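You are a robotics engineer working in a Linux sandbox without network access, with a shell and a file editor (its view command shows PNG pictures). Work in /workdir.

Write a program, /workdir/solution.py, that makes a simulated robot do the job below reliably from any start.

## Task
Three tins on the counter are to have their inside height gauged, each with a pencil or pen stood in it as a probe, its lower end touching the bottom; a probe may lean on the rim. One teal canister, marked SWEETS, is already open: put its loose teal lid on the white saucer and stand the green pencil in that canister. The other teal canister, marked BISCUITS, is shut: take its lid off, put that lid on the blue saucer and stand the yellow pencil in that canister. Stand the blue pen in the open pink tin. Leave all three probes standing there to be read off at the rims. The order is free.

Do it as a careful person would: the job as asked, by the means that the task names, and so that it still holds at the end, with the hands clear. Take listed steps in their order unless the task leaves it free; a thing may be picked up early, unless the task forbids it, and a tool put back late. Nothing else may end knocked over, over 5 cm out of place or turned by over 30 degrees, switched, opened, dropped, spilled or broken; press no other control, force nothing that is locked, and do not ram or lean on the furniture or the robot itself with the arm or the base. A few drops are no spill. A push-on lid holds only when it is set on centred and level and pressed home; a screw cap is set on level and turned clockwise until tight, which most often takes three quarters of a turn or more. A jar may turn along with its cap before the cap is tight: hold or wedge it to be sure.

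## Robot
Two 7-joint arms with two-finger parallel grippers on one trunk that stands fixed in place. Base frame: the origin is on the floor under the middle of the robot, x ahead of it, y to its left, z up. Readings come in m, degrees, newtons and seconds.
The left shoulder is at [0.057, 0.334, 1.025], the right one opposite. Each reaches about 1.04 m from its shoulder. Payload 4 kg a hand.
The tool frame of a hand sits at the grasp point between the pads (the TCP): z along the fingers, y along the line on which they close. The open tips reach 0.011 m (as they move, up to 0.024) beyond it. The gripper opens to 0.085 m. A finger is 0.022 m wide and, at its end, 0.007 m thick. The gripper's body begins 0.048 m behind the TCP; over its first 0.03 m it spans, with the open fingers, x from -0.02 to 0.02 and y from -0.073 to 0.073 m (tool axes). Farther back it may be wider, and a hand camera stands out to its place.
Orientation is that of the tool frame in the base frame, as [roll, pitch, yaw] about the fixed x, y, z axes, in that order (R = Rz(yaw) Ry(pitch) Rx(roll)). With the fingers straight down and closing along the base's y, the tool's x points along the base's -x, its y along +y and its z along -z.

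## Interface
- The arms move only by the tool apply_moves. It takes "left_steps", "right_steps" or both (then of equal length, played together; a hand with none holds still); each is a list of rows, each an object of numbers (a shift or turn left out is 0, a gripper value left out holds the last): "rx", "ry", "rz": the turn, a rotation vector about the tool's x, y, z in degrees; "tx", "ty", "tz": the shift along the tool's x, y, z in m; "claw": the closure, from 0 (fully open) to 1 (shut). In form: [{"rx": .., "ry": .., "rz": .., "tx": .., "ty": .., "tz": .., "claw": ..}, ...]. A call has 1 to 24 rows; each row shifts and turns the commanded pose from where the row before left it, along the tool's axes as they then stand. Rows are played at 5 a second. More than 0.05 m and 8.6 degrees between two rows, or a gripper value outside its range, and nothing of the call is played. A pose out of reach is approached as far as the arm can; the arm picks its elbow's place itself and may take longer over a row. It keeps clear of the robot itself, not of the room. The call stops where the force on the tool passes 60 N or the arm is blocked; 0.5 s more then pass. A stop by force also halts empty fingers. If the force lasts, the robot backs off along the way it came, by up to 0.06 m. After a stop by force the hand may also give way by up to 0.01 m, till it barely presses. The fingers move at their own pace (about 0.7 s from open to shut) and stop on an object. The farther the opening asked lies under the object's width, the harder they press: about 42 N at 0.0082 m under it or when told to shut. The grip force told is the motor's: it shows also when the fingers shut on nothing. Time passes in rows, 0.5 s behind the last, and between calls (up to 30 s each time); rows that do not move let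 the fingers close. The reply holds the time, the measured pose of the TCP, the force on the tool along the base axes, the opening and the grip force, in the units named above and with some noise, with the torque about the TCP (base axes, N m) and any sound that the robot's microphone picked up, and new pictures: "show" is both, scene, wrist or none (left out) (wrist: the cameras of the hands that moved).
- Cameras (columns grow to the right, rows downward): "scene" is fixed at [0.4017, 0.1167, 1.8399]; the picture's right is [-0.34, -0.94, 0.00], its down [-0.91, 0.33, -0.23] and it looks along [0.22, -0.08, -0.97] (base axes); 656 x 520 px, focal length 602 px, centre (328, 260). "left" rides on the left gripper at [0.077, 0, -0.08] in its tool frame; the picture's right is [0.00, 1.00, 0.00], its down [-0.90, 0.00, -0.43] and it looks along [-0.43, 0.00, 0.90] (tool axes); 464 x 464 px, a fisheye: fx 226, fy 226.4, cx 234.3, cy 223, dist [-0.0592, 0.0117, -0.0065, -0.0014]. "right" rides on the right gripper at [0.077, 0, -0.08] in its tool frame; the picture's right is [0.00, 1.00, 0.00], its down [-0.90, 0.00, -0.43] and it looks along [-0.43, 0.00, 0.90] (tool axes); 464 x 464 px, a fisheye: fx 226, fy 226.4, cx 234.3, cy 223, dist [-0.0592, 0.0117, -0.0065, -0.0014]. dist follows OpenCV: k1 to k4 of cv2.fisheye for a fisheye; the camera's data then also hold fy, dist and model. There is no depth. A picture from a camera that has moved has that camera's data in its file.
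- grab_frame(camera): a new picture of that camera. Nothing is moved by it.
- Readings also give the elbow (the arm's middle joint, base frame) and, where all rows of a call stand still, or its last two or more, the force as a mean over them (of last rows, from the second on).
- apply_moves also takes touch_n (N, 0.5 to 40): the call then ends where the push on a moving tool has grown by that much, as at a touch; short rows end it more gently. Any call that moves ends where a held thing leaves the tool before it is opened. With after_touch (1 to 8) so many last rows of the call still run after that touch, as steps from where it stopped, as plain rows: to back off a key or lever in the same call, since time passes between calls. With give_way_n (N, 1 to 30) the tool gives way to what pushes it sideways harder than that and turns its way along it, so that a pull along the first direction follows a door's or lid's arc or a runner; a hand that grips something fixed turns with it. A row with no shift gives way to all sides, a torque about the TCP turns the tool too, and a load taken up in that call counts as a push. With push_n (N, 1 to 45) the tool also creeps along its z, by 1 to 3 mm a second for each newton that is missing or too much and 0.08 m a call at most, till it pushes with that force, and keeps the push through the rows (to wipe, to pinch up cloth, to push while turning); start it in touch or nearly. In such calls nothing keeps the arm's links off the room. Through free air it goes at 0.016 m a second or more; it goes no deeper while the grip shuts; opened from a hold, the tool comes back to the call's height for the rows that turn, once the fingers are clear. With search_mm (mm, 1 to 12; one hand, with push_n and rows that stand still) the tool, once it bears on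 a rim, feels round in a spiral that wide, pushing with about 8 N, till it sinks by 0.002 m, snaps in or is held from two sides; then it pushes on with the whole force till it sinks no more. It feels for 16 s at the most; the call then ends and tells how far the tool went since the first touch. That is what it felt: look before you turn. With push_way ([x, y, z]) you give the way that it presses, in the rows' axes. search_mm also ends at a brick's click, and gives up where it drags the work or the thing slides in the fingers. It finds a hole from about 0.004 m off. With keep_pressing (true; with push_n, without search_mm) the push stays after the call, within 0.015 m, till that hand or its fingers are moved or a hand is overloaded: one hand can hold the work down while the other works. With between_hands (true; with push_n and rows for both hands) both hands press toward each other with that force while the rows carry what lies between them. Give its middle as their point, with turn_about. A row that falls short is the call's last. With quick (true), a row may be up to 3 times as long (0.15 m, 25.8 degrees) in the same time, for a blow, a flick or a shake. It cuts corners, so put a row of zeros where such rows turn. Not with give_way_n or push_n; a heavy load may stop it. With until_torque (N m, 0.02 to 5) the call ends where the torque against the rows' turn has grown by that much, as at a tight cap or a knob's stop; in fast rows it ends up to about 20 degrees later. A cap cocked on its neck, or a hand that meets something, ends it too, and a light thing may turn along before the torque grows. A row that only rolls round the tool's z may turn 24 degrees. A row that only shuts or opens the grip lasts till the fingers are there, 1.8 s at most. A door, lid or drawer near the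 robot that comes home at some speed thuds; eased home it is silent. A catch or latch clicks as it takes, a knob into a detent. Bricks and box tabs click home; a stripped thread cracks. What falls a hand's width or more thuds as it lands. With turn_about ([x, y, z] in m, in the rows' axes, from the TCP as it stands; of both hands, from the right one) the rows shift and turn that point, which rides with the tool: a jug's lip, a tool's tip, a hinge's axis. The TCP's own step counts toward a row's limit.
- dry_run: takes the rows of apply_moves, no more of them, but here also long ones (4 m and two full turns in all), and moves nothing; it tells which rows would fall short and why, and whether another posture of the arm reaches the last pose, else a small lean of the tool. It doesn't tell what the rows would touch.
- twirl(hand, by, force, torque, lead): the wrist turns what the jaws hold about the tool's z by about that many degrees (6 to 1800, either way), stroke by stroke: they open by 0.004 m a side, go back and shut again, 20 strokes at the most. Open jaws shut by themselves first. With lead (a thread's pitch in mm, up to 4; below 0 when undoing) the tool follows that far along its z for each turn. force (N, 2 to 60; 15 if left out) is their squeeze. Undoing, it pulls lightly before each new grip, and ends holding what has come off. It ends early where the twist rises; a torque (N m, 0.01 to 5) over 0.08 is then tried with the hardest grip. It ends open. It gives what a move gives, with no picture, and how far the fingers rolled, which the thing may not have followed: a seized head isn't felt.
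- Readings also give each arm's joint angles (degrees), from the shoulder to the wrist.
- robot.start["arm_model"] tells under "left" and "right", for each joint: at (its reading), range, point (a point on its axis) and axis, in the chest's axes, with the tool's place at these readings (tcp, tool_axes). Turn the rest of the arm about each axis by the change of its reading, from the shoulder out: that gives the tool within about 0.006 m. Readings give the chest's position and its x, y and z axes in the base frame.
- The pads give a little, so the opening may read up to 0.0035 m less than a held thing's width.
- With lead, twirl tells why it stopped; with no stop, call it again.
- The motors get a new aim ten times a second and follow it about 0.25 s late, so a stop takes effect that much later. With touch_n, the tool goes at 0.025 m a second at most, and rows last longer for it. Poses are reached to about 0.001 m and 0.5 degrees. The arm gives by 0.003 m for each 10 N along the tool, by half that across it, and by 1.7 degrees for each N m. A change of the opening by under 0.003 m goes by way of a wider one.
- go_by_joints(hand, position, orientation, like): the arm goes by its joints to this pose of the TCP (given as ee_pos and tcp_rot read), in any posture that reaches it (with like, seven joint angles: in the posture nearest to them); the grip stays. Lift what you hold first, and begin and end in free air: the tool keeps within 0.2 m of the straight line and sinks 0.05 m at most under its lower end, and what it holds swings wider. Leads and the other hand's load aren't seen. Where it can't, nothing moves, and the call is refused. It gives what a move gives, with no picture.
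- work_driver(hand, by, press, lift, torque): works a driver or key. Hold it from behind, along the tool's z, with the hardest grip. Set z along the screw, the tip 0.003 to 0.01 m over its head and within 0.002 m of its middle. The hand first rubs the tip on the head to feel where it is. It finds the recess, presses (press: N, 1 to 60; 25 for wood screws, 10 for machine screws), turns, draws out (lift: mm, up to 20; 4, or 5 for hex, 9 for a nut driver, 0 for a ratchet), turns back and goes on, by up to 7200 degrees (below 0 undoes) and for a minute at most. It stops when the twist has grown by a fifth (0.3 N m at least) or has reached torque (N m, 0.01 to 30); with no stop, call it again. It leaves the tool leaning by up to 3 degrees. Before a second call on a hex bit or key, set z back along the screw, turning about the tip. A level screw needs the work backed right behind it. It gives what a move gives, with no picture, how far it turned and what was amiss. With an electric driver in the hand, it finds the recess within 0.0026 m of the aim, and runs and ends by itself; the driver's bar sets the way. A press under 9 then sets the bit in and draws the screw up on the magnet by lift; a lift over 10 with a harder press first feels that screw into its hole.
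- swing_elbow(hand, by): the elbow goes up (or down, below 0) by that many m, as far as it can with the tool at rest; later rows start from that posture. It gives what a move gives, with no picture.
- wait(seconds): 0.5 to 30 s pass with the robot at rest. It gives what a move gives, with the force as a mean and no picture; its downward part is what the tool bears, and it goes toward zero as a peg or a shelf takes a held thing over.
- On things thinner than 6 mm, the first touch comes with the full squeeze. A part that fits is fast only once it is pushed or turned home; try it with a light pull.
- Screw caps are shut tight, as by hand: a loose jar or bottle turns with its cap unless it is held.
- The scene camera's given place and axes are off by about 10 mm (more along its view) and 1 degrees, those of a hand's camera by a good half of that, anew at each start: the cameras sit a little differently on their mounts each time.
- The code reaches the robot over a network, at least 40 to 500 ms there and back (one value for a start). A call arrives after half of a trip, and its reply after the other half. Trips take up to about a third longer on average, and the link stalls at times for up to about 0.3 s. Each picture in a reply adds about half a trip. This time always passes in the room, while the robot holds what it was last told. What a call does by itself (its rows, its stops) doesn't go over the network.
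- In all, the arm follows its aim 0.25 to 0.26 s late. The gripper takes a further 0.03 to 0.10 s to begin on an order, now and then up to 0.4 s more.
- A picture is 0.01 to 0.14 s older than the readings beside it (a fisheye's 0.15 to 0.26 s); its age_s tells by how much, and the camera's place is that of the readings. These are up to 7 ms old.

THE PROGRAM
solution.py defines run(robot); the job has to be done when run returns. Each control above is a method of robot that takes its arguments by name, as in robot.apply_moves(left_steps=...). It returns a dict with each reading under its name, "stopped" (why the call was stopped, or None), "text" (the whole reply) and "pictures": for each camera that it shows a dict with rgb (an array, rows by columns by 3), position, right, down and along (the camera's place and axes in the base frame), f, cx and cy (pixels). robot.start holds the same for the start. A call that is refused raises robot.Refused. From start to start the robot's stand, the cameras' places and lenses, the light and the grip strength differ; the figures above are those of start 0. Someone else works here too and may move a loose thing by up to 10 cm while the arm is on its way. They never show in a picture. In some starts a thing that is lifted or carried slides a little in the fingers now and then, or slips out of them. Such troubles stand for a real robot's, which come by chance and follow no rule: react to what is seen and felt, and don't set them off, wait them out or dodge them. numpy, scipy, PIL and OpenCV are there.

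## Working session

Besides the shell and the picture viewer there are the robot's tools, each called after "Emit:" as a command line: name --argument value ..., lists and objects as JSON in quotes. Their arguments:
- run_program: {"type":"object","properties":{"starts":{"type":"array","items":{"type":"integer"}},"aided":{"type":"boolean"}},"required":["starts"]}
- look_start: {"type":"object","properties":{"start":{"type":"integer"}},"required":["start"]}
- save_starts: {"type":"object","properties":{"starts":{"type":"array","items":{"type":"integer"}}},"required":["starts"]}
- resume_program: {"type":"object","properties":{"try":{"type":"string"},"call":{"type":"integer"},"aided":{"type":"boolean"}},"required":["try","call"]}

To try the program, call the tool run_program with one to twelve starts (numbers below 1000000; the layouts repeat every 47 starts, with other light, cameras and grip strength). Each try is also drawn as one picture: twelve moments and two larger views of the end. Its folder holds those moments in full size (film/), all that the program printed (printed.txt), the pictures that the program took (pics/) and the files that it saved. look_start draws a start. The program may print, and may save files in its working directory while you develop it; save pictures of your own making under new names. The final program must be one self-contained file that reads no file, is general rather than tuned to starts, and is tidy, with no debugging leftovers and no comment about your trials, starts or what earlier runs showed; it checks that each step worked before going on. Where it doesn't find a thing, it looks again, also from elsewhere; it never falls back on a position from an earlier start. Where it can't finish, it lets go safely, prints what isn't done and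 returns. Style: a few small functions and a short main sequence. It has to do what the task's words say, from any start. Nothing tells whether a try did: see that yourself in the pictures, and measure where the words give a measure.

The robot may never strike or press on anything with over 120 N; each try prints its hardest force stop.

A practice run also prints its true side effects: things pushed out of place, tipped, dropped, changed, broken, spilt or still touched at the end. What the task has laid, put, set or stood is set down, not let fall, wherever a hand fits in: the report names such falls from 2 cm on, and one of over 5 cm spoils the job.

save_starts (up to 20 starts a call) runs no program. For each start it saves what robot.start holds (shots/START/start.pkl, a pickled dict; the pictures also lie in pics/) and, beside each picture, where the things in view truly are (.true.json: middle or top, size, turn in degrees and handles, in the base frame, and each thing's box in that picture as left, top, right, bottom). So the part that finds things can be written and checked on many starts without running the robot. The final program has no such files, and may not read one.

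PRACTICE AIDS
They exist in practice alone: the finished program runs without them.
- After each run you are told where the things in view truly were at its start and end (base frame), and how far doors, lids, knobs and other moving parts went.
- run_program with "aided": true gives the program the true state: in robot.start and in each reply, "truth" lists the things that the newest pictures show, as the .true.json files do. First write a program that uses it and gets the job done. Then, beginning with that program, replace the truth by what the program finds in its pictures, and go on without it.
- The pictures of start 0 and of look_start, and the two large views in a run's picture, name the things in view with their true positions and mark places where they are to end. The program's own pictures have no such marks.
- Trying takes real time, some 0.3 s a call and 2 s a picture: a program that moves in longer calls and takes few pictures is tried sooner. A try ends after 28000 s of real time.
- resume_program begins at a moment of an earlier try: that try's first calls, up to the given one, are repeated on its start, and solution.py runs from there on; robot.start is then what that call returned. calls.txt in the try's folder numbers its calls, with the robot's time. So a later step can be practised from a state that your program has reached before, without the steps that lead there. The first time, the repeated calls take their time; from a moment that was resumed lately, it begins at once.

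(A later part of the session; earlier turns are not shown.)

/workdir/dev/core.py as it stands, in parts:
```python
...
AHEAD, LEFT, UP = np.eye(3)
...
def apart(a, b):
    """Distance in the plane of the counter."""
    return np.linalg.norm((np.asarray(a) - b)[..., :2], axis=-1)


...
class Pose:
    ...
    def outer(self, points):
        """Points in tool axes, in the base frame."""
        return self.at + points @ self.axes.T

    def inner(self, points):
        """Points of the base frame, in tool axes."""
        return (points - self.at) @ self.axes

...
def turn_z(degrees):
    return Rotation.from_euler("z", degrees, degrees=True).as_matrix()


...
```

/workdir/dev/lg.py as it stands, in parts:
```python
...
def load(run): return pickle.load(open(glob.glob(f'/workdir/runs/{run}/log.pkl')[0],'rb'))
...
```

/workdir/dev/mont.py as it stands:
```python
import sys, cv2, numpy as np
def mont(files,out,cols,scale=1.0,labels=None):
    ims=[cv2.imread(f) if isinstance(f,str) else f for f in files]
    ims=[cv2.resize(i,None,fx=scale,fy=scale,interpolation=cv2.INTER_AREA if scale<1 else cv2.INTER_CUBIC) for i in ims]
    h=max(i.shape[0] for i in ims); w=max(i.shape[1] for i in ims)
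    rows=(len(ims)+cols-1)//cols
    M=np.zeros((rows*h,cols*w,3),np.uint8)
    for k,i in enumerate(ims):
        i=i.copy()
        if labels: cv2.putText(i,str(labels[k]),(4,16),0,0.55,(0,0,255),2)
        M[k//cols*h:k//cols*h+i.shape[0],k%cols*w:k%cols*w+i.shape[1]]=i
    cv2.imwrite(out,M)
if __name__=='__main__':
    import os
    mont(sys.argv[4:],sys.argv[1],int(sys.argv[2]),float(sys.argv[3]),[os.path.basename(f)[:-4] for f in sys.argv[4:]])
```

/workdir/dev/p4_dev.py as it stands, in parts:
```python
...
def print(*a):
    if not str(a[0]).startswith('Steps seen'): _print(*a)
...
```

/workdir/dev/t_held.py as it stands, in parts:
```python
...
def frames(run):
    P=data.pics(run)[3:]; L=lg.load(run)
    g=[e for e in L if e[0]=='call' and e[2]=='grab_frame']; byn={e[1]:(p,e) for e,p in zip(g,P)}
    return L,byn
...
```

Emit:
run_program --starts '[38,39,40,41,42,43]' --aided true

```text
start 38: the program ran to its end; ended at 1065 s after 668 calls; force stops 0; side effects: jar/cap was dropped, not set down; lid was let fall 3 cm into its place; lid was let fall 17 cm into its place; picture: runs/017_start38/film.png
truly, at the start (base frame, m): canister middle [0.74, 0.19, 0.835], turned -90.0 degrees; pencil middle [0.57, 0.11, 0.764], turned 0.0 degrees; pencil middle [0.57, -0.08, 0.764], turned 0.0 degrees; jar top [0.71, -0.13, 0.764], turned -90.0 degrees; pen middle [0.56, 0.02, 0.765], turned 0.0 degrees; tea top [0.75, 0.03, 0.764], turned -90.0 degrees; lid middle [0.57, -0.23, 0.782], turned -90.0 degrees; saucer top [0.66, -0.36, 0.766], turned -90.0 degrees; lid middle [0.74, 0.19, 0.918], turned -90.0 degrees; saucer top [0.65, 0.38, 0.766], turned -90.0 degrees; canister middle [0.71, -0.13, 0.835], turned -90.0 degrees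; saucer middle [0.65, 0.38, 0.77], turned -90.0 degrees
truly, at the end (base frame, m): canister middle [0.74, 0.192, 0.835], turned -90.0 degrees; pencil middle [0.764, 0.188, 0.848], turned 159.0 degrees; pencil middle [0.731, -0.143, 0.848], turned 144.0 degrees; jar top [0.71, -0.13, 0.764], turned -90.0 degrees; pen middle [0.769, 0.011, 0.833], turned 138.0 degrees; tea top [0.75, 0.03, 0.764], turned -90.0 degrees; lid middle [0.662, -0.359, 0.794], turned -107.0 degrees; saucer top [0.66, -0.36, 0.766], turned -90.0 degrees; lid middle [0.659, 0.368, 0.789], turned 125.0 degrees; saucer top [0.65, 0.381, 0.766], turned -90.0 degrees; open mango pouch middle [0.61, 0.755, 0.768]; saucer middle [0.65, 0.381, 0.77], turned -90.0 degrees; saucer middle [0.66, -0.36, 0.77], turned -90.0 degrees
truly, parts that move: sealer timer dial turns from 0 (shut) to 180 (open) degrees: 0 at the start, 0 to 0 on the way, 0 at the end; sealer arm turns from -24 (shut) to 0 (open) degrees: -24 at the start, -24 to -24 on the way, -24 at the end; left stock cupboard door turns from 0 (shut) to 108 (open) degrees: 0 at the start, 0 to 0 on the way, 0 at the end; kitchen scale tare button slides from 0 (shut) to 2 (open) mm: -0 at the start, -0 to -0 on the way, -0 at the end
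[54] SWEETS lid; DROP at [ 0.66 -0.36  0.85] Setback: the SWEETS lid slipped out of the fingers.
[92] BISCUITS lid; DROP at [0.69 0.28 0.97] Setback: the BISCUITS lid slipped out of the fingers.
  [157] missing ['BISCUITS lid']
[157] blue pen; DROP at [0.75 0.03 1.05] Setback: the blue pen slipped out of the fingers.
  [236] missing ['BISCUITS lid']
[236] green pencil; DROP at [ 0.57 -0.05  0.93] Setback: the green pencil slipped out of the fingers.
  [303] missing ['BISCUITS lid']
[303] green pencil;   [385] missing ['BISCUITS lid']
[385] yellow pencil; Setback: the fingers missed the yellow pencil.
  [404] scene: yellow pencil jumped [ -9. -60.]
  [449] missing ['BISCUITS lid']
[449] yellow pencil; DROP at [0.57 0.03 0.95] Setback: the yellow pencil slipped out of the fingers.
  [516] missing ['BISCUITS lid']
[516] yellow pencil; Setback: the yellow pencil has to be laid straight and taken by its end.
  [586] missing ['BISCUITS lid']
[586] yellow pencil;   [668] missing ['BISCUITS lid']
Not done: the BISCUITS lid to the blue saucer.
end [668] t=1064 cpu=104

start 39: the program ran to its end; ended at 1020 s after 541 calls; force stops 0; side effects: lid was let fall 3 cm into its place; picture: runs/017_start39/film.png
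truly, at the start (base frame, m): canister middle [0.69, 0.19, 0.835], turned -90.0 degrees; pencil middle [0.52, 0.11, 0.764], turned 0.0 degrees; pencil middle [0.52, -0.08, 0.764], turned 0.0 degrees; jar top [0.66, -0.13, 0.764], turned -90.0 degrees; pen middle [0.51, 0.02, 0.765], turned 0.0 degrees; tea top [0.7, 0.03, 0.764], turned -90.0 degrees; lid middle [0.52, -0.23, 0.782], turned -90.0 degrees; saucer top [0.61, -0.36, 0.766], turned -90.0 degrees; lid middle [0.69, 0.19, 0.918], turned -90.0 degrees; saucer top [0.6, 0.38, 0.766], turned -90.0 degrees; canister middle [0.66, -0.13, 0.835], turned -90.0 degrees; saucer middle [0.6, 0.38, 0.77], turned -90.0 degrees
truly, at the end (base frame, m): canister middle [0.69, 0.189, 0.835], turned -90.0 degrees; pencil middle [0.52, 0.11, 0.764], turned 0.0 degrees; jar top [0.69, 0.189, 0.764], turned -90.0 degrees; pencil middle [0.529, -0.23, 0.764], turned 1.0 degrees; jar top [0.662, -0.128, 0.764], turned -90.0 degrees; pen middle [0.715, 0.019, 0.832], turned 159.0 degrees; tea top [0.7, 0.03, 0.764], turned -90.0 degrees; lid middle [0.611, -0.361, 0.794], turned -107.0 degrees; saucer top [0.61, -0.36, 0.766], turned -90.0 degrees; lid middle [0.606, 0.365, 0.795], turned -74.0 degrees; canister middle [0.662, -0.128, 0.835], turned -90.0 degrees; saucer middle [0.61, -0.36, 0.77], turned -90.0 degrees; teacup middle [0.77, -0.3, 0.791], turned 60.0 degrees; thank-you card middle [0.76, -0.16, 0.761], turned -95.0 degrees; teacup middle [0.78, -0.42, 0.791], turned -70.0 degrees; tea tin middle [0.7, 0.03, 0.816], turned -90.0 degrees
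truly, parts that move: sealer timer dial turns from 0 (shut) to 180 (open) degrees: 0 at the start, 0 to 0 on the way, 0 at the end; sealer arm turns from -24 (shut) to 0 (open) degrees: -24 at the start, -24 to -24 on the way, -24 at the end; kitchen scale tare button slides from 0 (shut) to 2 (open) mm: -0 at the start, -0 to -0 on the way, -0 at the end
[61] SWEETS lid; [102] BISCUITS lid; DROP at [0.59 0.38 0.84] Setback: the BISCUITS lid slipped out of the fingers.
[138] blue pen; Setback: the blue pen slipped out of the fingers.
[167] blue pen; [211] green pencil; DROP at [ 0.57 -0.1   0.99] Setback: the green pencil slipped out of the fingers.
[266] green pencil; Setback: the green pencil has to be laid straight and taken by its end.
[308] green pencil; Setback: the green pencil has to be laid straight and taken by its end.
[338] green pencil; Setback: the green pencil has to be laid straight and taken by its end.
[368] green pencil; Setback: the green pencil has to be laid straight and taken by its end.
[398] green pencil; Setback: the green pencil has to be laid straight and taken by its end.
[428] green pencil; Setback: the green pencil has to be laid straight and taken by its end.
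[458] green pencil; Setback: the green pencil has to be laid straight and taken by its end.
[488] green pencil; Setback: the green pencil has to be laid straight and taken by its end.
[518] green pencil; Setback: the green pencil has to be laid straight and taken by its end.
Giving up: the right hand did not get through: out of reach.
Not done: the green pencil to the SWEETS canister.
Not done: the yellow pencil to the BISCUITS canister.
end [541] t=1020 cpu=75

start 40: the program ran to its end; ended at 289 s after 181 calls; force stops 0; side effects: none; picture: runs/017_start40/film.png
truly, at the start (base frame, m): canister middle [0.74, 0.14, 0.835], turned -90.0 degrees; pencil middle [0.57, 0.06, 0.764], turned 0.0 degrees; jar top [0.74, 0.14, 0.764], turned -90.0 degrees; pencil middle [0.57, -0.13, 0.764], turned 0.0 degrees; jar top [0.71, -0.18, 0.764], turned -90.0 degrees; pen middle [0.56, -0.03, 0.765], turned 0.0 degrees; tea top [0.75, -0.02, 0.764], turned -90.0 degrees; lid middle [0.57, -0.28, 0.782], turned -90.0 degrees; saucer top [0.66, -0.41, 0.766], turned -90.0 degrees; lid middle [0.74, 0.14, 0.918], turned -90.0 degrees; saucer top [0.65, 0.33, 0.766], turned -90.0 degrees; canister middle [0.71, -0.18, 0.835], turned -90.0 degrees; tea tin middle [0.75, -0.02, 0.816], turned -90.0 degrees; saucer middle [0.65, 0.33, 0.77], turned -90.0 degrees; saucer middle [0.66, -0.41, 0.77], turned -90.0 degrees
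truly, at the end (base frame, m): canister middle [0.74, 0.141, 0.835], turned -90.0 degrees; pencil middle [0.57, 0.06, 0.764], turned 0.0 degrees; jar top [0.74, 0.141, 0.764], turned -90.0 degrees; pencil middle [0.57, -0.13, 0.764], turned 0.0 degrees; jar top [0.71, -0.18, 0.764], turned -90.0 degrees; pen middle [0.569, -0.029, 0.766], turned 1.0 degrees; tea top [0.75, -0.02, 0.764], turned -90.0 degrees; lid middle [0.664, -0.413, 0.794], turned -99.0 degrees; saucer top [0.66, -0.41, 0.766], turned -90.0 degrees; lid middle [0.65, 0.331, 0.794], turned -74.0 degrees; saucer top [0.65, 0.33, 0.766], turned -90.0 degrees; tea tin middle [0.75, -0.02, 0.816], turned -90.0 degrees; canister middle [0.71, -0.18, 0.835], turned -90.0 degrees; thank-you card middle [0.81, -0.21, 0.761], turned -95.0 degrees; open mango pouch middle [0.61, 0.705, 0.768]; sealer timer dial middle [0.831, 0.22, 0.788], turned to 0.0 degrees (shut 0.0, open 180.0)
truly, parts that move: sealer timer dial turns from 0 (shut) to 180 (open) degrees: 0 at the start, 0 to 0 on the way, 0 at the end; sealer arm turns from -24 (shut) to 0 (open) degrees: -24 at the start, -24 to -24 on the way, -24 at the end; kitchen scale tare button slides from 0 (shut) to 2 (open) mm: -0 at the start, -0 to -0 on the way, -0 at the end
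[54] SWEETS lid; [88] BISCUITS lid; [122] blue pen; DROP at [ 0.61 -0.03  0.93] Setback: the blue pen slipped out of the fingers.
[156] blue pen; Setback: the blue pen has to be laid straight and taken by its end.
Giving up: the right hand did not get through: out of reach.
Not done: the blue pen to the pink tin.
Not done: the green pencil to the SWEETS canister.
Not done: the yellow pencil to the BISCUITS canister.
end [180] t=289 cpu=23

start 41: the program ran to its end; ended at 933 s after 612 calls; force stops 0; side effects: jar/cap was dropped, not set down; lid was let fall 17 cm into its place; picture: runs/017_start41/film.png
truly, at the start (base frame, m): canister middle [0.74, 0.19, 0.835], turned -90.0 degrees; pencil middle [0.57, 0.11, 0.764], turned 0.0 degrees; jar top [0.74, 0.19, 0.764], turned -90.0 degrees; pencil middle [0.57, -0.08, 0.764], turned 0.0 degrees; jar top [0.71, -0.13, 0.764], turned -90.0 degrees; pen middle [0.56, 0.02, 0.765], turned 0.0 degrees; tea top [0.75, 0.03, 0.764], turned -90.0 degrees; lid middle [0.57, -0.23, 0.782], turned -90.0 degrees; saucer top [0.66, -0.36, 0.766], turned -90.0 degrees; lid middle [0.74, 0.19, 0.918], turned -90.0 degrees; saucer top [0.65, 0.38, 0.766], turned -90.0 degrees; saucer middle [0.65, 0.38, 0.77], turned -90.0 degrees; canister middle [0.71, -0.13, 0.835], turned -90.0 degrees; saucer middle [0.66, -0.36, 0.77], turned -90.0 degrees
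truly, at the end (base frame, m): canister middle [0.741, 0.191, 0.835], turned -91.0 degrees; pencil middle [0.763, 0.187, 0.847], turned 161.0 degrees; pencil middle [0.733, -0.125, 0.847], turned -164.0 degrees; jar top [0.71, -0.13, 0.764], turned -90.0 degrees; pen middle [0.751, 0.019, 0.824], turned 30.0 degrees; tea top [0.75, 0.03, 0.764], turned -90.0 degrees; lid middle [0.663, -0.364, 0.794], turned -104.0 degrees; saucer top [0.66, -0.36, 0.766], turned -90.0 degrees; lid middle [0.682, 0.373, 0.789], turned 177.0 degrees; saucer top [0.65, 0.38, 0.766], turned -90.0 degrees; open mango pouch middle [0.61, 0.755, 0.768]; saucer middle [0.65, 0.38, 0.77], turned -90.0 degrees; saucer middle [0.66, -0.36, 0.77], turned -90.0 degrees
truly, parts that move: sealer timer dial turns from 0 (shut) to 180 (open) degrees: 0 at the start, 0 to 0 on the way, 0 at the end; sealer arm turns from -24 (shut) to 0 (open) degrees: -24 at the start, -24 to -24 on the way, -24 at the end; left stock cupboard door turns from 0 (shut) to 108 (open) degrees: 0 at the start, 0 to 0 on the way, 0 at the end; kitchen scale tare button slides from 0 (shut) to 2 (open) mm: -0 at the start, -0 to -0 on the way, -0 at the end
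[61] SWEETS lid; [102] BISCUITS lid; DROP at [0.68 0.3  0.96] Setback: the BISCUITS lid slipped out of the fingers.
  [167] missing ['BISCUITS lid']
[167] blue pen; DROP at [0.76 0.03 1.05] Setback: the blue pen slipped out of the fingers.
  [246] missing ['BISCUITS lid']
[246] green pencil; Setback: the fingers missed the green pencil.
  [265] scene: green pencil jumped [69. 33.]
  [310] missing ['BISCUITS lid']
[310] green pencil;   [393] missing ['BISCUITS lid']
[393] yellow pencil; DROP at [0.57 0.1  0.95] Setback: the yellow pencil slipped out of the fingers.
  [460] missing ['BISCUITS lid']
[460] yellow pencil; Setback: the yellow pencil has to be laid straight and taken by its end.
  [530] missing ['BISCUITS lid']
[530] yellow pencil;   [612] missing ['BISCUITS lid']
Not done: the BISCUITS lid to the blue saucer.
end [612] t=933 cpu=102

start 42: the program ran to its end; ended at 708 s after 459 calls; force stops 0; side effects: none; picture: runs/017_start42/film.png
truly, at the start (base frame, m): canister middle [0.74, 0.14, 0.835], turned -90.0 degrees; pencil middle [0.57, 0.06, 0.764], turned 0.0 degrees; jar top [0.74, 0.14, 0.764], turned -90.0 degrees; pencil middle [0.57, -0.13, 0.764], turned 0.0 degrees; jar top [0.71, -0.18, 0.764], turned -90.0 degrees; pen middle [0.56, -0.03, 0.765], turned 0.0 degrees; tea top [0.75, -0.02, 0.764], turned -90.0 degrees; lid middle [0.57, -0.28, 0.782], turned -90.0 degrees; saucer top [0.66, -0.41, 0.766], turned -90.0 degrees; lid middle [0.74, 0.14, 0.918], turned -90.0 degrees; saucer top [0.65, 0.33, 0.766], turned -90.0 degrees; canister middle [0.71, -0.18, 0.835], turned -90.0 degrees
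truly, at the end (base frame, m): canister middle [0.74, 0.14, 0.835], turned -90.0 degrees; pencil middle [0.762, 0.135, 0.847], turned 168.0 degrees; pencil middle [0.71, -0.127, 0.764], turned 180.0 degrees; jar top [0.71, -0.183, 0.764], turned -90.0 degrees; pen middle [0.765, -0.004, 0.832], turned -133.0 degrees; lid middle [0.66, -0.413, 0.794], turned -103.0 degrees; saucer top [0.66, -0.41, 0.766], turned -90.0 degrees; lid middle [0.649, 0.33, 0.794], turned -75.0 degrees; saucer top [0.65, 0.33, 0.766], turned -90.0 degrees; saucer middle [0.66, -0.41, 0.77], turned -90.0 degrees; kitchen scale tare button middle [0.795, 0.616, 0.779], slid to -0.0 (shut 0.0, open 0.002)
truly, parts that move: sealer timer dial turns from 0 (shut) to 180 (open) degrees: 0 at the start, 0 to 0 on the way, 0 at the end; sealer arm turns from -24 (shut) to 0 (open) degrees: -24 at the start, -24 to -24 on the way, -24 at the end; kitchen scale tare button slides from 0 (shut) to 2 (open) mm: -0 at the start, -0 to -0 on the way, -0 at the end; left stock cupboard door turns from 0 (shut) to 108 (open) degrees: 0 at the start, 0 to 0 on the way, 0 at the end
[55] SWEETS lid; [89] BISCUITS lid; DROP at [0.71 0.18 0.99] Setback: the BISCUITS lid slipped out of the fingers.
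[119] BISCUITS lid; [153] blue pen; [191] green pencil; DROP at [ 0.62 -0.14  1.  ] Setback: the green pencil slipped out of the fingers.
[224] green pencil; Setback: the green pencil has to be laid straight and taken by its end.
[246] green pencil; Setback: the green pencil has to be laid straight and taken by its end.
[268] green pencil; Setback: the green pencil has to be laid straight and taken by its end.
[290] green pencil; Setback: the green pencil has to be laid straight and taken by its end.
[312] green pencil; Setback: the green pencil has to be laid straight and taken by its end.
[334] green pencil; Setback: the green pencil has to be laid straight and taken by its end.
[356] green pencil; Setback: the green pencil has to be laid straight and taken by its end.
[378] green pencil; Setback: the green pencil has to be laid straight and taken by its end.
[400] green pencil; Setback: the green pencil has to be laid straight and taken by its end.
[422] yellow pencil; Not done: the green pencil to the SWEETS canister.
end [459] t=708 cpu=42

start 43: the program ran to its end; ended at 595 s after 356 calls; force stops 0; side effects: none; picture: runs/017_start43/film.png
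truly, at the start (base frame, m): canister middle [0.74, 0.19, 0.835], turned -90.0 degrees; pencil middle [0.57, 0.11, 0.764], turned 0.0 degrees; pencil middle [0.57, -0.08, 0.764], turned 0.0 degrees; jar top [0.71, -0.13, 0.764], turned -90.0 degrees; pen middle [0.56, 0.02, 0.765], turned 0.0 degrees; tea top [0.75, 0.03, 0.764], turned -90.0 degrees; lid middle [0.57, -0.23, 0.782], turned -90.0 degrees; saucer top [0.66, -0.36, 0.766], turned -90.0 degrees; lid middle [0.74, 0.19, 0.918], turned -90.0 degrees; saucer top [0.65, 0.38, 0.766], turned -90.0 degrees
truly, at the end (base frame, m): canister middle [0.74, 0.189, 0.835], turned -90.0 degrees; pencil middle [0.762, 0.184, 0.847], turned 165.0 degrees; pencil middle [0.732, -0.124, 0.847], turned -172.0 degrees; jar top [0.71, -0.13, 0.764], turned -90.0 degrees; pen middle [0.545, 0.085, 0.764], turned 3.0 degrees; tea top [0.75, 0.03, 0.764], turned -90.0 degrees; lid middle [0.661, -0.363, 0.794], turned -105.0 degrees; saucer top [0.66, -0.361, 0.766], turned -89.0 degrees; lid middle [0.649, 0.379, 0.794], turned -73.0 degrees; saucer top [0.65, 0.38, 0.766], turned -90.0 degrees; open mango pouch middle [0.61, 0.755, 0.768]; saucer middle [0.65, 0.38, 0.77], turned -90.0 degrees; saucer middle [0.66, -0.361, 0.77], turned -89.0 degrees
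truly, parts that move: sealer timer dial turns from 0 (shut) to 180 (open) degrees: 0 at the start, 0 to 0 on the way, 0 at the end; sealer arm turns from -24 (shut) to 0 (open) degrees: -24 at the start, -24 to -24 on the way, -24 at the end; kitchen scale tare button slides from 0 (shut) to 2 (open) mm: -0 at the start, -0 to -0 on the way, -0 at the end
[61] SWEETS lid; [102] BISCUITS lid; [143] blue pen; Setback: the fingers missed the blue pen.
  [162] scene: blue pen jumped [-18.  66.]
[169] blue pen; Setback: the left hand finds no grip on the blue pen.
[177] blue pen; Setback: the left hand finds no grip on the blue pen.
[185] blue pen; Setback: the left hand finds no grip on the blue pen.
[193] blue pen; Setback: the left hand finds no grip on the blue pen.
[201] blue pen; Setback: the left hand finds no grip on the blue pen.
[209] blue pen; Setback: the left hand finds no grip on the blue pen.
[217] blue pen; Setback: the left hand finds no grip on the blue pen.
[225] blue pen; Setback: the left hand finds no grip on the blue pen.
[233] blue pen; Setback: the left hand finds no grip on the blue pen.
[241] green pencil; [286] yellow pencil; Setback: the yellow pencil has to be laid straight and taken by its end.
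[318] yellow pencil; Not done: the blue pen to the pink tin.
end [356] t=595 cpu=51
```

```bash
cd /workdir/dev
python3 lg.py 017_start40 156 182 | cut -c1-210 | grep -v "seen\|go_by"; echo; python3 lg.py 017_start39 338 369 | cut -c1-190 | grep -v "go_by\|seen"; python3 lg.py 017_start39 530 541 | cut -c1-190 | grep -v "go_by\|seen"
```

```text
156 l [1] t 249.0 [0.48 0.6  1.1 ] [-173   -7  -15] w 0.0849 F [-0.5, 0.1, -0.1] J [-40  19 -10  75   3  77  45]  
158 r [24] t 254.8 [ 0.639 -0.021  0.994] [ 178   15 -164] w 0.085 F [-1.1, -0.2, -0.8] J [ 43  42  31  61 158 -68   1]  
159 r [4] t 256.3 [0.648 0.007 0.858] [-180   15 -156] w 0.085 F [0.5, -0.5, 0.7] J [ 46  52  31  69 151 -52  11]  
160 grab_frame {'camera': 'right'} 
161 r [1] t 258.5 [0.648 0.006 0.856] [-180   15 -156] w 0.0319 F [-0.6, -0.5, 0.0] J [ 46  52  31  69 151 -52  11]  
163 r [5] t 260.4 [0.648 0.005 0.81 ] [-180   15 -156] w 0.0319 F [0.2, -0.3, 0.4] J [ 45  55  30  71 149 -46  14]  
164 r [1] t 261.3 [0.647 0.006 0.809] [ 180   15 -156] w 0.0319 F [0.1, -0.8, -0.5] J [ 45  55  29  71 148 -46  14]  
165 r [4, 3] t 262.8 [0.648 0.006 0.794] [ 180   15 -156] w 0.0319 F [-0.4, 0.1, 0.5] J [ 44  56  29  72 148 -45  14]  
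166 r [16, 2.5] t 266.2 [0.647 0.005 0.785] [-180   15 -156] w 0.0319 F [0.3, 0.5, 0.9] J [ 45  56  29  73 147 -43  15] stopped in row 14 (right hand): the force on the t 
   ('touch', 166, np.float64(-0.0005292293270403592), None, None)
167 r [1] t 267.1 [0.647 0.006 0.787] [-180   15 -156] w 0.0319 F [0.9, 0.7, -0.4] J [ 45  56  29  72 147 -43  15]  
168 r [1] t 268.3 [0.647 0.006 0.787] [-180   15 -156] w 0.0099 F [1.0, -0.3, -0.5] J [ 45  56  29  72 147 -43  15]  
169 r [4] t 269.8 [0.647 0.005 0.806] [-180   15 -156] w 0.0099 F [-0.9, 0.3, -0.2] J [ 45  55  30  72 148 -45  14]  
171 r [24] t 275.4 [ 0.585 -0.029  0.825] [-173    5   48] w 0.0099 F [-0.4, 0.5, -0.7] J [  48   65   57   58  128  -87 -134]  
172 r [8] t 278.1 [ 0.567 -0.028  0.813] [-179   15    2] w 0.0099 F [-0.4, -0.5, -0.8] J [  51   79   87   53  101 -109 -175]  
173 r [1] t 279.0 [ 0.566 -0.027  0.813] [-180   15    2] w 0.0099 F [-0.1, 0.1, -0.3] J [  51   84   99   53   90 -116 -176]  
174 r [5, 3] t 280.0 [ 0.565 -0.027  0.809] [-179   15    2] w 0.0099 F [-0.2, 0.6, 0.4] J [  51   85   99   53   90 -115 -175]  
175 r [24, 2.5] t 285.5 [ 0.564 -0.029  0.787] [-180   15    1] w 0.0099 F [0.7, 0.0, 0.8] J [  51   85   95   55   92 -112 -175]  
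176 r [11, 2.5] t 286.4 [ 0.564 -0.029  0.787] [-180   15    1] w 0.0099 F [-0.1, -0.5, 2.4] J [  51   85   94   55   92 -112 -175]  
   ('touch', 176, np.float64(0.0005999999999748429), 'blue pen', (array([ 0.01, -0.  ,  0.02]), array([ 0.965,  0.   , -0.262])))
177 r [1] t 287.5 [ 0.564 -0.028  0.786] [-180   15    1] w 0.0322 F [-0.5, 0.5, -0.5] J [  52   85   95   55   92 -111 -175]  
178 dry (row 2: joint 6, 7 at its end (1 is at the shoulder); short by 0.02 m and 0.0 degrees; another posture of the arm reaches the last pose)
179 dry (row 2: joint 6, 7 at its end (1 is at the shoulder); short by 0.06 m and 0.0 degrees; another posture of the arm reaches the last pose)
180 r [8] t 289.4 [ 0.561 -0.029  0.845] [-180   15    1] w 0.0322 F [0.0, 0.3, -0.6] J [  51   82  101   53   91 -118 -176]  

338 l [1] t 639.5 [0.481 0.6   1.1  ] [-173   -7  -16] w 0.0854 F [-0.3, 0.3, -1.0] J [-38  19  -8  75   2  77  46]  
340 r [24] t 645.6 [ 0.592 -0.076  0.986] [ 180   30 -163] w 0.0852 F [0.2, 0.3, 0.5] J [ -1  30 -44  96  48  40 131]  
341 r [1] t 646.7 [ 0.593 -0.077  0.947] [ 180   30 -163] w 0.0852 F [0.7, 0.4, 0.0] J [  2  32 -40 100  53  35 125]  
342 grab_frame {'camera': 'right'} 
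343 r [1] t 649.5 [ 0.593 -0.076  0.947] [ 180   30 -164] w 0.0302 F [0.5, -0.7, -0.1] J [  2  32 -40  99  53  35 125]  
345 r [8] t 652.3 [ 0.594 -0.075  0.937] [ 180   30 -164] w 0.0302 F [-0.4, 0.5, 0.9] J [  3  33 -38 100  55  34 123]  
346 r [6] t 654.4 [ 0.595 -0.075  0.821] [-180   30 -163] w 0.0302 F [0.2, 0.5, 0.9] J [ 16  41 -18 106  79  18  96]  
347 r [7, 3] t 656.8 [ 0.595 -0.076  0.795] [-180   30 -163] w 0.0302 F [0.5, -0.9, -0.3] J [ 20  43 -12 107  90  14  84]  
348 r [16, 2.5] t 660.0 [ 0.594 -0.075  0.786] [ 180   30 -164] w 0.0302 F [0.0, -1.3, 0.5] J [ 20  44 -12 108  98  14  76] stopped in row 12 (right hand): the force on the t 
   ('touch', 348, np.float64(-0.0008846096910479773), None, None)
349 r [1] t 661.0 [ 0.594 -0.075  0.787] [ 180   30 -164] w 0.0302 F [0.6, 0.1, -0.3] J [ 20  44 -12 108  97  13  76]  
350 r [1] t 662.4 [ 0.594 -0.075  0.787] [ 180   30 -164] w 0.0075 F [-0.2, -0.6, 0.2] J [ 21  44 -12 108  97  14  76]  
351 r [4] t 664.1 [ 0.594 -0.075  0.806] [ 180   30 -164] w 0.0075 F [-0.1, -0.3, -0.3] J [ 20  42 -13 107  86  14  87]  
352 dry (row 23: joint 6 at its end (1 is at the shoulder); short by 0.01 m and 16.0 degrees; no clear posture reaches the last pose from here; it does with the tool turned by [2
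353 dry (row 11: joint 7 at its end (1 is at the shoulder); short by 0.002 m and 10.0 degrees; no clear posture reaches the last pose from here; it does with the tool turned by [
354 r [16, 3] t 667.5 [ 0.595 -0.075  0.786] [ 180   30 -164] w 0.0065 F [-1.1, 0.9, 1.0] J [ 21  44 -11 108  96  13  76] stopped in row 9 (right hand): the force on the to 
355 r [1] t 668.8 [ 0.595 -0.075  0.786] [ 180   30 -164] w 0.0297 F [1.1, 0.7, -0.9] J [ 21  44 -11 108  96  13  76]  
357 r [24] t 674.9 [ 0.502 -0.51   1.046] [169  -6  47] w 0.0297 F [0.0, -0.1, -0.2] J [-40  16 -21  90   5  62  65]  
358 r [6] t 677.1 [ 0.481 -0.601  1.1  ] [173  -7  16] w 0.0297 F [0.8, -0.4, -0.3] J [-41  19 -12  75   4  77  44]  
360 r [1] t 679.7 [ 0.481 -0.6    1.1  ] [173  -7  16] w 0.0854 F [0.3, -0.7, 0.3] J [-41  19 -12  75   4  77  45]  
361 grab_frame {'camera': 'scene'} 
363 l [19] t 687.5 [0.64  0.121 1.05 ] [-176  -20  -25] w 0.0854 F [0.6, -0.3, 0.0] J [ 12  30 -16  71  13  61  -4]  
364 grab_frame {'camera': 'left'} 
366 l [19] t 693.6 [0.48  0.6   1.099] [-173   -7  -16] w 0.0854 F [-1.2, -0.2, 0.2] J [-38  18  -7  75   2  76  46]  
368 l [1] t 695.7 [0.48 0.6  1.1 ] [-173   -7  -16] w 0.0854 F [0.1, 0.8, 0.7] J [-40  19 -10  75   3  76  46]  
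530 r [1] t 998.9 [ 0.594 -0.068  0.787] [ 180   30 -165] w 0.0075 F [0.7, -0.1, 0.5] J [ 19  45 -16 106  92  17  80]  
531 r [4] t 1000.5 [ 0.594 -0.068  0.807] [ 180   30 -165] w 0.0075 F [-0.4, -0.6, 0.3] J [ 18  43 -18 106  84  19  88]  
533 r [24] t 1006.5 [ 0.593 -0.175  0.945] [-168   14   39] w 0.0068 F [1.2, 0.0, 0.4] J [  8  54 -15  44   6 100  19]  
534 r [7] t 1008.9 [ 0.583 -0.229  0.882] [-180   30    0] w 0.0068 F [-0.3, 0.0, 0.2] J [  6  64  -7  37   0 109 -11]  
535 r [4] t 1010.5 [ 0.583 -0.229  0.822] [-180   30    0] w 0.0068 F [-0.2, 0.0, 0.0] J [  6  67  -6  42   1 101 -10]  
536 r [7, 3] t 1012.7 [ 0.584 -0.23   0.796] [-180   30    0] w 0.0068 F [0.1, 0.0, 0.8] J [  6  69  -6  42   1  98 -10]  
537 r [21, 2.5] t 1016.0 [ 0.583 -0.23   0.787] [180  30   0] w 0.0068 F [-0.2, -0.3, 0.7] J [  7  70  -6  42   1  98 -10] stopped in row 12 (right hand): the force on the t 
   ('touch', 537, np.float64(-0.00030014578954540294), 'green pencil', (array([-0.036,  0.   ,  0.046]), array([ 0.867,  0.   , -0.498])))
538 r [1] t 1017.2 [ 0.583 -0.23   0.786] [180  30   0] w 0.0299 F [-0.3, 0.3, -0.2] J [  7  70  -6  42   1  98 -10]  
539 dry (row 5: joint 6 at its end (1 is at the shoulder); short by 0.035 m and 0.0 degrees; another posture of the arm reaches the last pose)
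540 dry (row 3: joint 6 at its end (1 is at the shoulder); short by 0.035 m and 0.0 degrees; another posture of the arm reaches the last pose)
541 r [8] t 1019.9 [ 0.582 -0.23   0.952] [180  29   0] w 0.0299 F [-0.2, 0.4, -0.5] J [  6  61 -11  30   4 118 -13]  
```

```bash
cd /workdir/dev; python3 lg.py 017_start42 224 247 t | cut -c1-230 | grep -v "go_by\|seen" | grep -v "^2[0-9][0-9] l \[1\]"; python3 lg.py 017_start43 162 186 | cut -c1-330 | grep -v "go_by" | sed -e "s/'whis[^]]*], //; s/'SWEc[^]]*], //; s/'SWEl[^]]*], //;s/'blus[^]]*], //;s/'BISl[^]]*]//"; python3 - <<'E'
import glob,cv2
from t_held import frames
from mont import mont
f=[frames('017_start42')[1],frames('017_start43')[1],frames('017_start41')[1]]
sc=lambda b,n:[v[0][2] for k,v in sorted(b.items()) if k>=n and v[0][0]=='scene'][0]
hd=lambda b,n:[v[0][2] for k,v in sorted(b.items()) if k>=n and v[0][0]!='scene'][0]
mont([cv2.imread(sc(f[0],210))[60:400,60:524],cv2.imread(hd(f[1],170))[60:400],cv2.imread(sc(f[2],110))[60:400,0:464]],'w.png',3)
E
```

```text
226 r [24] t 345.4 [ 0.638 -0.132  0.941] [-180   30 -176] w 0.0853 F [-0.2, -0.6, -0.7] J [  1  34 -35  95  54  38 118]  
227 grab_frame {'camera': 'right'} [('pencil', [0.57, 0.06, 0.764], 0.0, 0), ('pencil', [0.71, -0.127, 0.764], -177.0, 18), ('pen', [0.765, -0.004, 0.832], -133.0, 73), ('lid', [0.66, -0.413, 0.794], -103.0, 1), ('lid', [0.649, 0.
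228 r [1] t 347.4 [ 0.638 -0.132  0.941] [ 180   30 -176] w 0.0302 F [0.5, 0.6, -0.4] J [  1  34 -35  95  54  38 118]  
230 r [8] t 349.7 [ 0.638 -0.132  0.939] [ 180   30 -177] w 0.0302 F [-1.1, -0.4, -0.6] J [  2  34 -35  95  54  38 117]  
231 r [6] t 351.5 [ 0.641 -0.131  0.822] [ 180   30 -177] w 0.0302 F [-0.3, -0.6, 0.0] J [ 11  44 -20 101  74  24  95]  
232 r [7, 3] t 353.4 [ 0.637 -0.133  0.795] [ 180   30 -177] w 0.0302 F [-1.1, 0.7, -0.8] J [ 14  46 -16 102  81  21  86]  
233 r [16, 2.5] t 356.4 [ 0.639 -0.132  0.786] [ 180   30 -177] w 0.0302 F [0.1, -0.7, 0.2] J [ 14  47 -14 102  84  20  83] stopped in row 12 (right hand): the force on the t 
   ('touch', 233, np.float64(-0.0013846096908003425), None, None)
234 r [1] t 357.2 [ 0.638 -0.132  0.787] [ 180   30 -177] w 0.0302 F [0.4, -0.7, -0.2] J [ 15  46 -14 103  84  20  83]  
235 r [1] t 358.4 [ 0.638 -0.132  0.786] [ 180   30 -177] w 0.0075 F [-0.3, 0.8, 0.5] J [ 15  46 -14 103  84  20  83]  
236 r [4] t 359.8 [ 0.639 -0.133  0.807] [ 180   30 -177] w 0.0075 F [1.0, 0.1, 0.4] J [ 12  44 -17 102  78  22  90]  
237 dry (row 20: joint 6 at its end (1 is at the shoulder); short by 0.005 m and 4.0 degrees; no clear posture reaches the last pose from here; it does with the tool turned by [1
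238 dry (row 10: joint 7 at its end (1 is at the shoulder); short by 0.012 m and 9.0 degrees; no clear posture reaches the last pose from here; it does with the tool turned by [1
239 r [16, 3] t 362.4 [ 0.639 -0.132  0.786] [-180   30 -177] w 0.0075 F [0.4, -0.7, 0.9] J [ 15  46 -14 102  83  20  84] stopped in row 9 (right hand): the force on the to 
240 r [1] t 363.5 [ 0.639 -0.132  0.786] [-180   30 -177] w 0.0302 F [0.1, 0.8, 0.0] J [ 14  46 -14 102  83  20  84]  
242 r [24] t 369.0 [ 0.497 -0.537  1.056] [169  -7  38] w 0.0302 F [-0.7, 0.3, -0.7] J [-38  16 -16  88   4  64  60]  
243 r [4] t 370.4 [ 0.482 -0.598  1.099] [173  -7  15] w 0.0302 F [-0.2, 0.0, 0.7] J [-39  19  -9  75   3  77  45]  
245 r [1] t 372.5 [ 0.48 -0.6   1.1 ] [173  -7  16] w 0.0852 F [0.1, -0.1, -0.1] J [-40  19  -9  75   3  77  46]  
246 grab_frame {'camera': 'scene'} [('pencil', [0.57, 0.06, 0.764], 0.0, 0), ('pencil', [0.711, -0.128, 0.764], -177.0, 18), ('pen', [0.765, -0.004, 0.832], -133.0, 73), ('lid', [0.66, -0.413, 0.794], -103.0, 1), ('lid', [0.649, 0
162 grab_frame {'camera': 'scene'} 
   seen {'pint': [0.75, 0.03, 0.874], 'grep': [0.57, -0.079, 0.765], 'blup': [0.546, 0.087, 0.765], 'BISc': [0.738, 0.188, 0.911], }
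164 l [19] t 257.8 [0.64  0.121 1.045] [-176  -20  -26] w 0.0855 F [0.4, 0.0, -0.4] J [ 10  30 -20  71  15  61  -5]  
165 grab_frame {'camera': 'left'} 
   seen {'yelp': [0.569, 0.11, 0.765], 'pint': [0.75, 0.03, 0.874], 'grep': [0.567, -0.08, 0.765], 'blup': [0.544, 0.087, 0.765], 'BISc': [0.74, 0.189, 0.911], }
167 l [19] t 263.0 [0.481 0.598 1.103] [-173   -7  -15] w 0.0855 F [0.5, 0.3, -0.5] J [-39  18  -8  75   2  76  46]  
169 l [1] t 264.6 [0.48  0.601 1.099] [-173   -7  -16] w 0.0855 F [-0.3, 0.5, -0.2] J [-39  19  -8  75   2  77  46]  
170 grab_frame {'camera': 'scene'} 
   seen {'pint': [0.75, 0.03, 0.874], 'grep': [0.569, -0.079, 0.765], 'blup': [0.547, 0.087, 0.765], 'BISc': [0.738, 0.188, 0.911], }
172 l [19] t 270.5 [0.639 0.12  1.053] [-176  -20  -26] w 0.0855 F [0.7, -0.2, 1.0] J [ 10  30 -18  70  15  62  -5]  
173 grab_frame {'camera': 'left'} 
   seen {'yelp': [0.57, 0.11, 0.764], 'pint': [0.75, 0.03, 0.874], 'grep': [0.568, -0.08, 0.765], 'blup': [0.544, 0.087, 0.765], 'BISc': [0.74, 0.189, 0.911], }
175 l [19] t 275.7 [0.48  0.6   1.097] [-173   -7  -15] w 0.0855 F [0.2, 0.5, 0.4] J [-40  19 -10  75   3  76  46]  
177 l [1] t 277.3 [0.48 0.6  1.1 ] [-173   -7  -15] w 0.0855 F [-1.9, 0.1, -0.3] J [-40  19 -10  75   3  77  45]  
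178 grab_frame {'camera': 'scene'} 
   seen {'pint': [0.75, 0.03, 0.874], 'grep': [0.57, -0.079, 0.765], 'blup': [0.547, 0.087, 0.765], 'BISc': [0.738, 0.188, 0.911], }
180 l [19] t 283.2 [0.64  0.12  1.052] [-176  -20  -26] w 0.0855 F [-0.1, -1.2, -0.3] J [ 11  30 -18  70  14  62  -4]  
181 grab_frame {'camera': 'left'} 
   seen {'yelp': [0.569, 0.11, 0.764], 'pint': [0.75, 0.03, 0.874], 'grep': [0.568, -0.08, 0.765], 'blup': [0.544, 0.087, 0.765], 'BISc': [0.74, 0.189, 0.911], }
183 l [19] t 288.4 [0.482 0.601 1.1  ] [-173   -7  -16] w 0.0855 F [0.2, 0.0, -0.5] J [-40  19  -9  75   3  76  46]  
185 l [1] t 290.0 [0.48  0.6   1.099] [-173   -7  -16] w 0.0855 F [-0.6, 0.1, 1.0] J [-40  18  -9  75   3  76  46]  
186 grab_frame {'camera': 'scene'} 
   seen {'pint': [0.75, 0.03, 0.874], 'grep': [0.569, -0.079, 0.765], 'blup': [0.547, 0.087, 0.765], 'BISc': [0.738, 0.188, 0.911], }
```

View /workdir/dev/w.png

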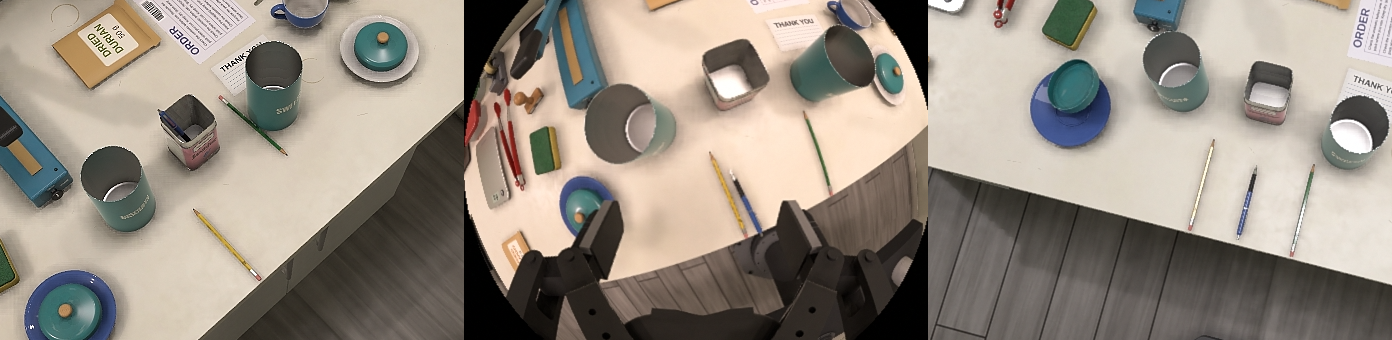

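```bash
cd /workdir/dev; cat > t_lat.py <<'E'
import sys,glob,os,numpy as np,lg
from core import *
E=[]
for p in sorted(sum((glob.glob('../runs/'+g) for g in sys.argv[1:]),[])):
    L=[e for e in lg.load(os.path.basename(p)) if e[0]=='call']; T=None
    for i,e in enumerate(L):
        if e[2]=='grab_frame': T=e[4]['truth']
        if e[2]=='apply_moves':
            s='left' if 'left_steps' in e[3] else 'right'; r=e[4]; q=L[i-1][4]
            if L[i-1][2]=='apply_moves' and r[s+'_gripper_force']>15 and q[s+'_gripper_force']<15 and .005<r[s+'_width']<.014:
                P=Pose(np.array(q[s+'_ee_pos']),Rotation.from_euler('xyz',q[s+'_tcp_rot'],degrees=True).as_matrix())
                t=min((t for t in T if t['name'] in('pen','pencil')),key=lambda t:abs(P.inner(np.array(t['centre']))[1])+.1*apart(t['centre'],P.at))
                w=turn_z(t['yaw'])@AHEAD; c=np.array(t['centre']); E.append(np.cross(w,P.outer(.02*UP)-c)[2]*1000)
print(len(E),np.round(np.percentile(np.abs(E),[50,80,95,99,100]),1))
E
python3 t_lat.py '014*' '015*' '016*' '017*'
```

```text
169 [0.8 1.7 2.6 3.3 4.9]
```

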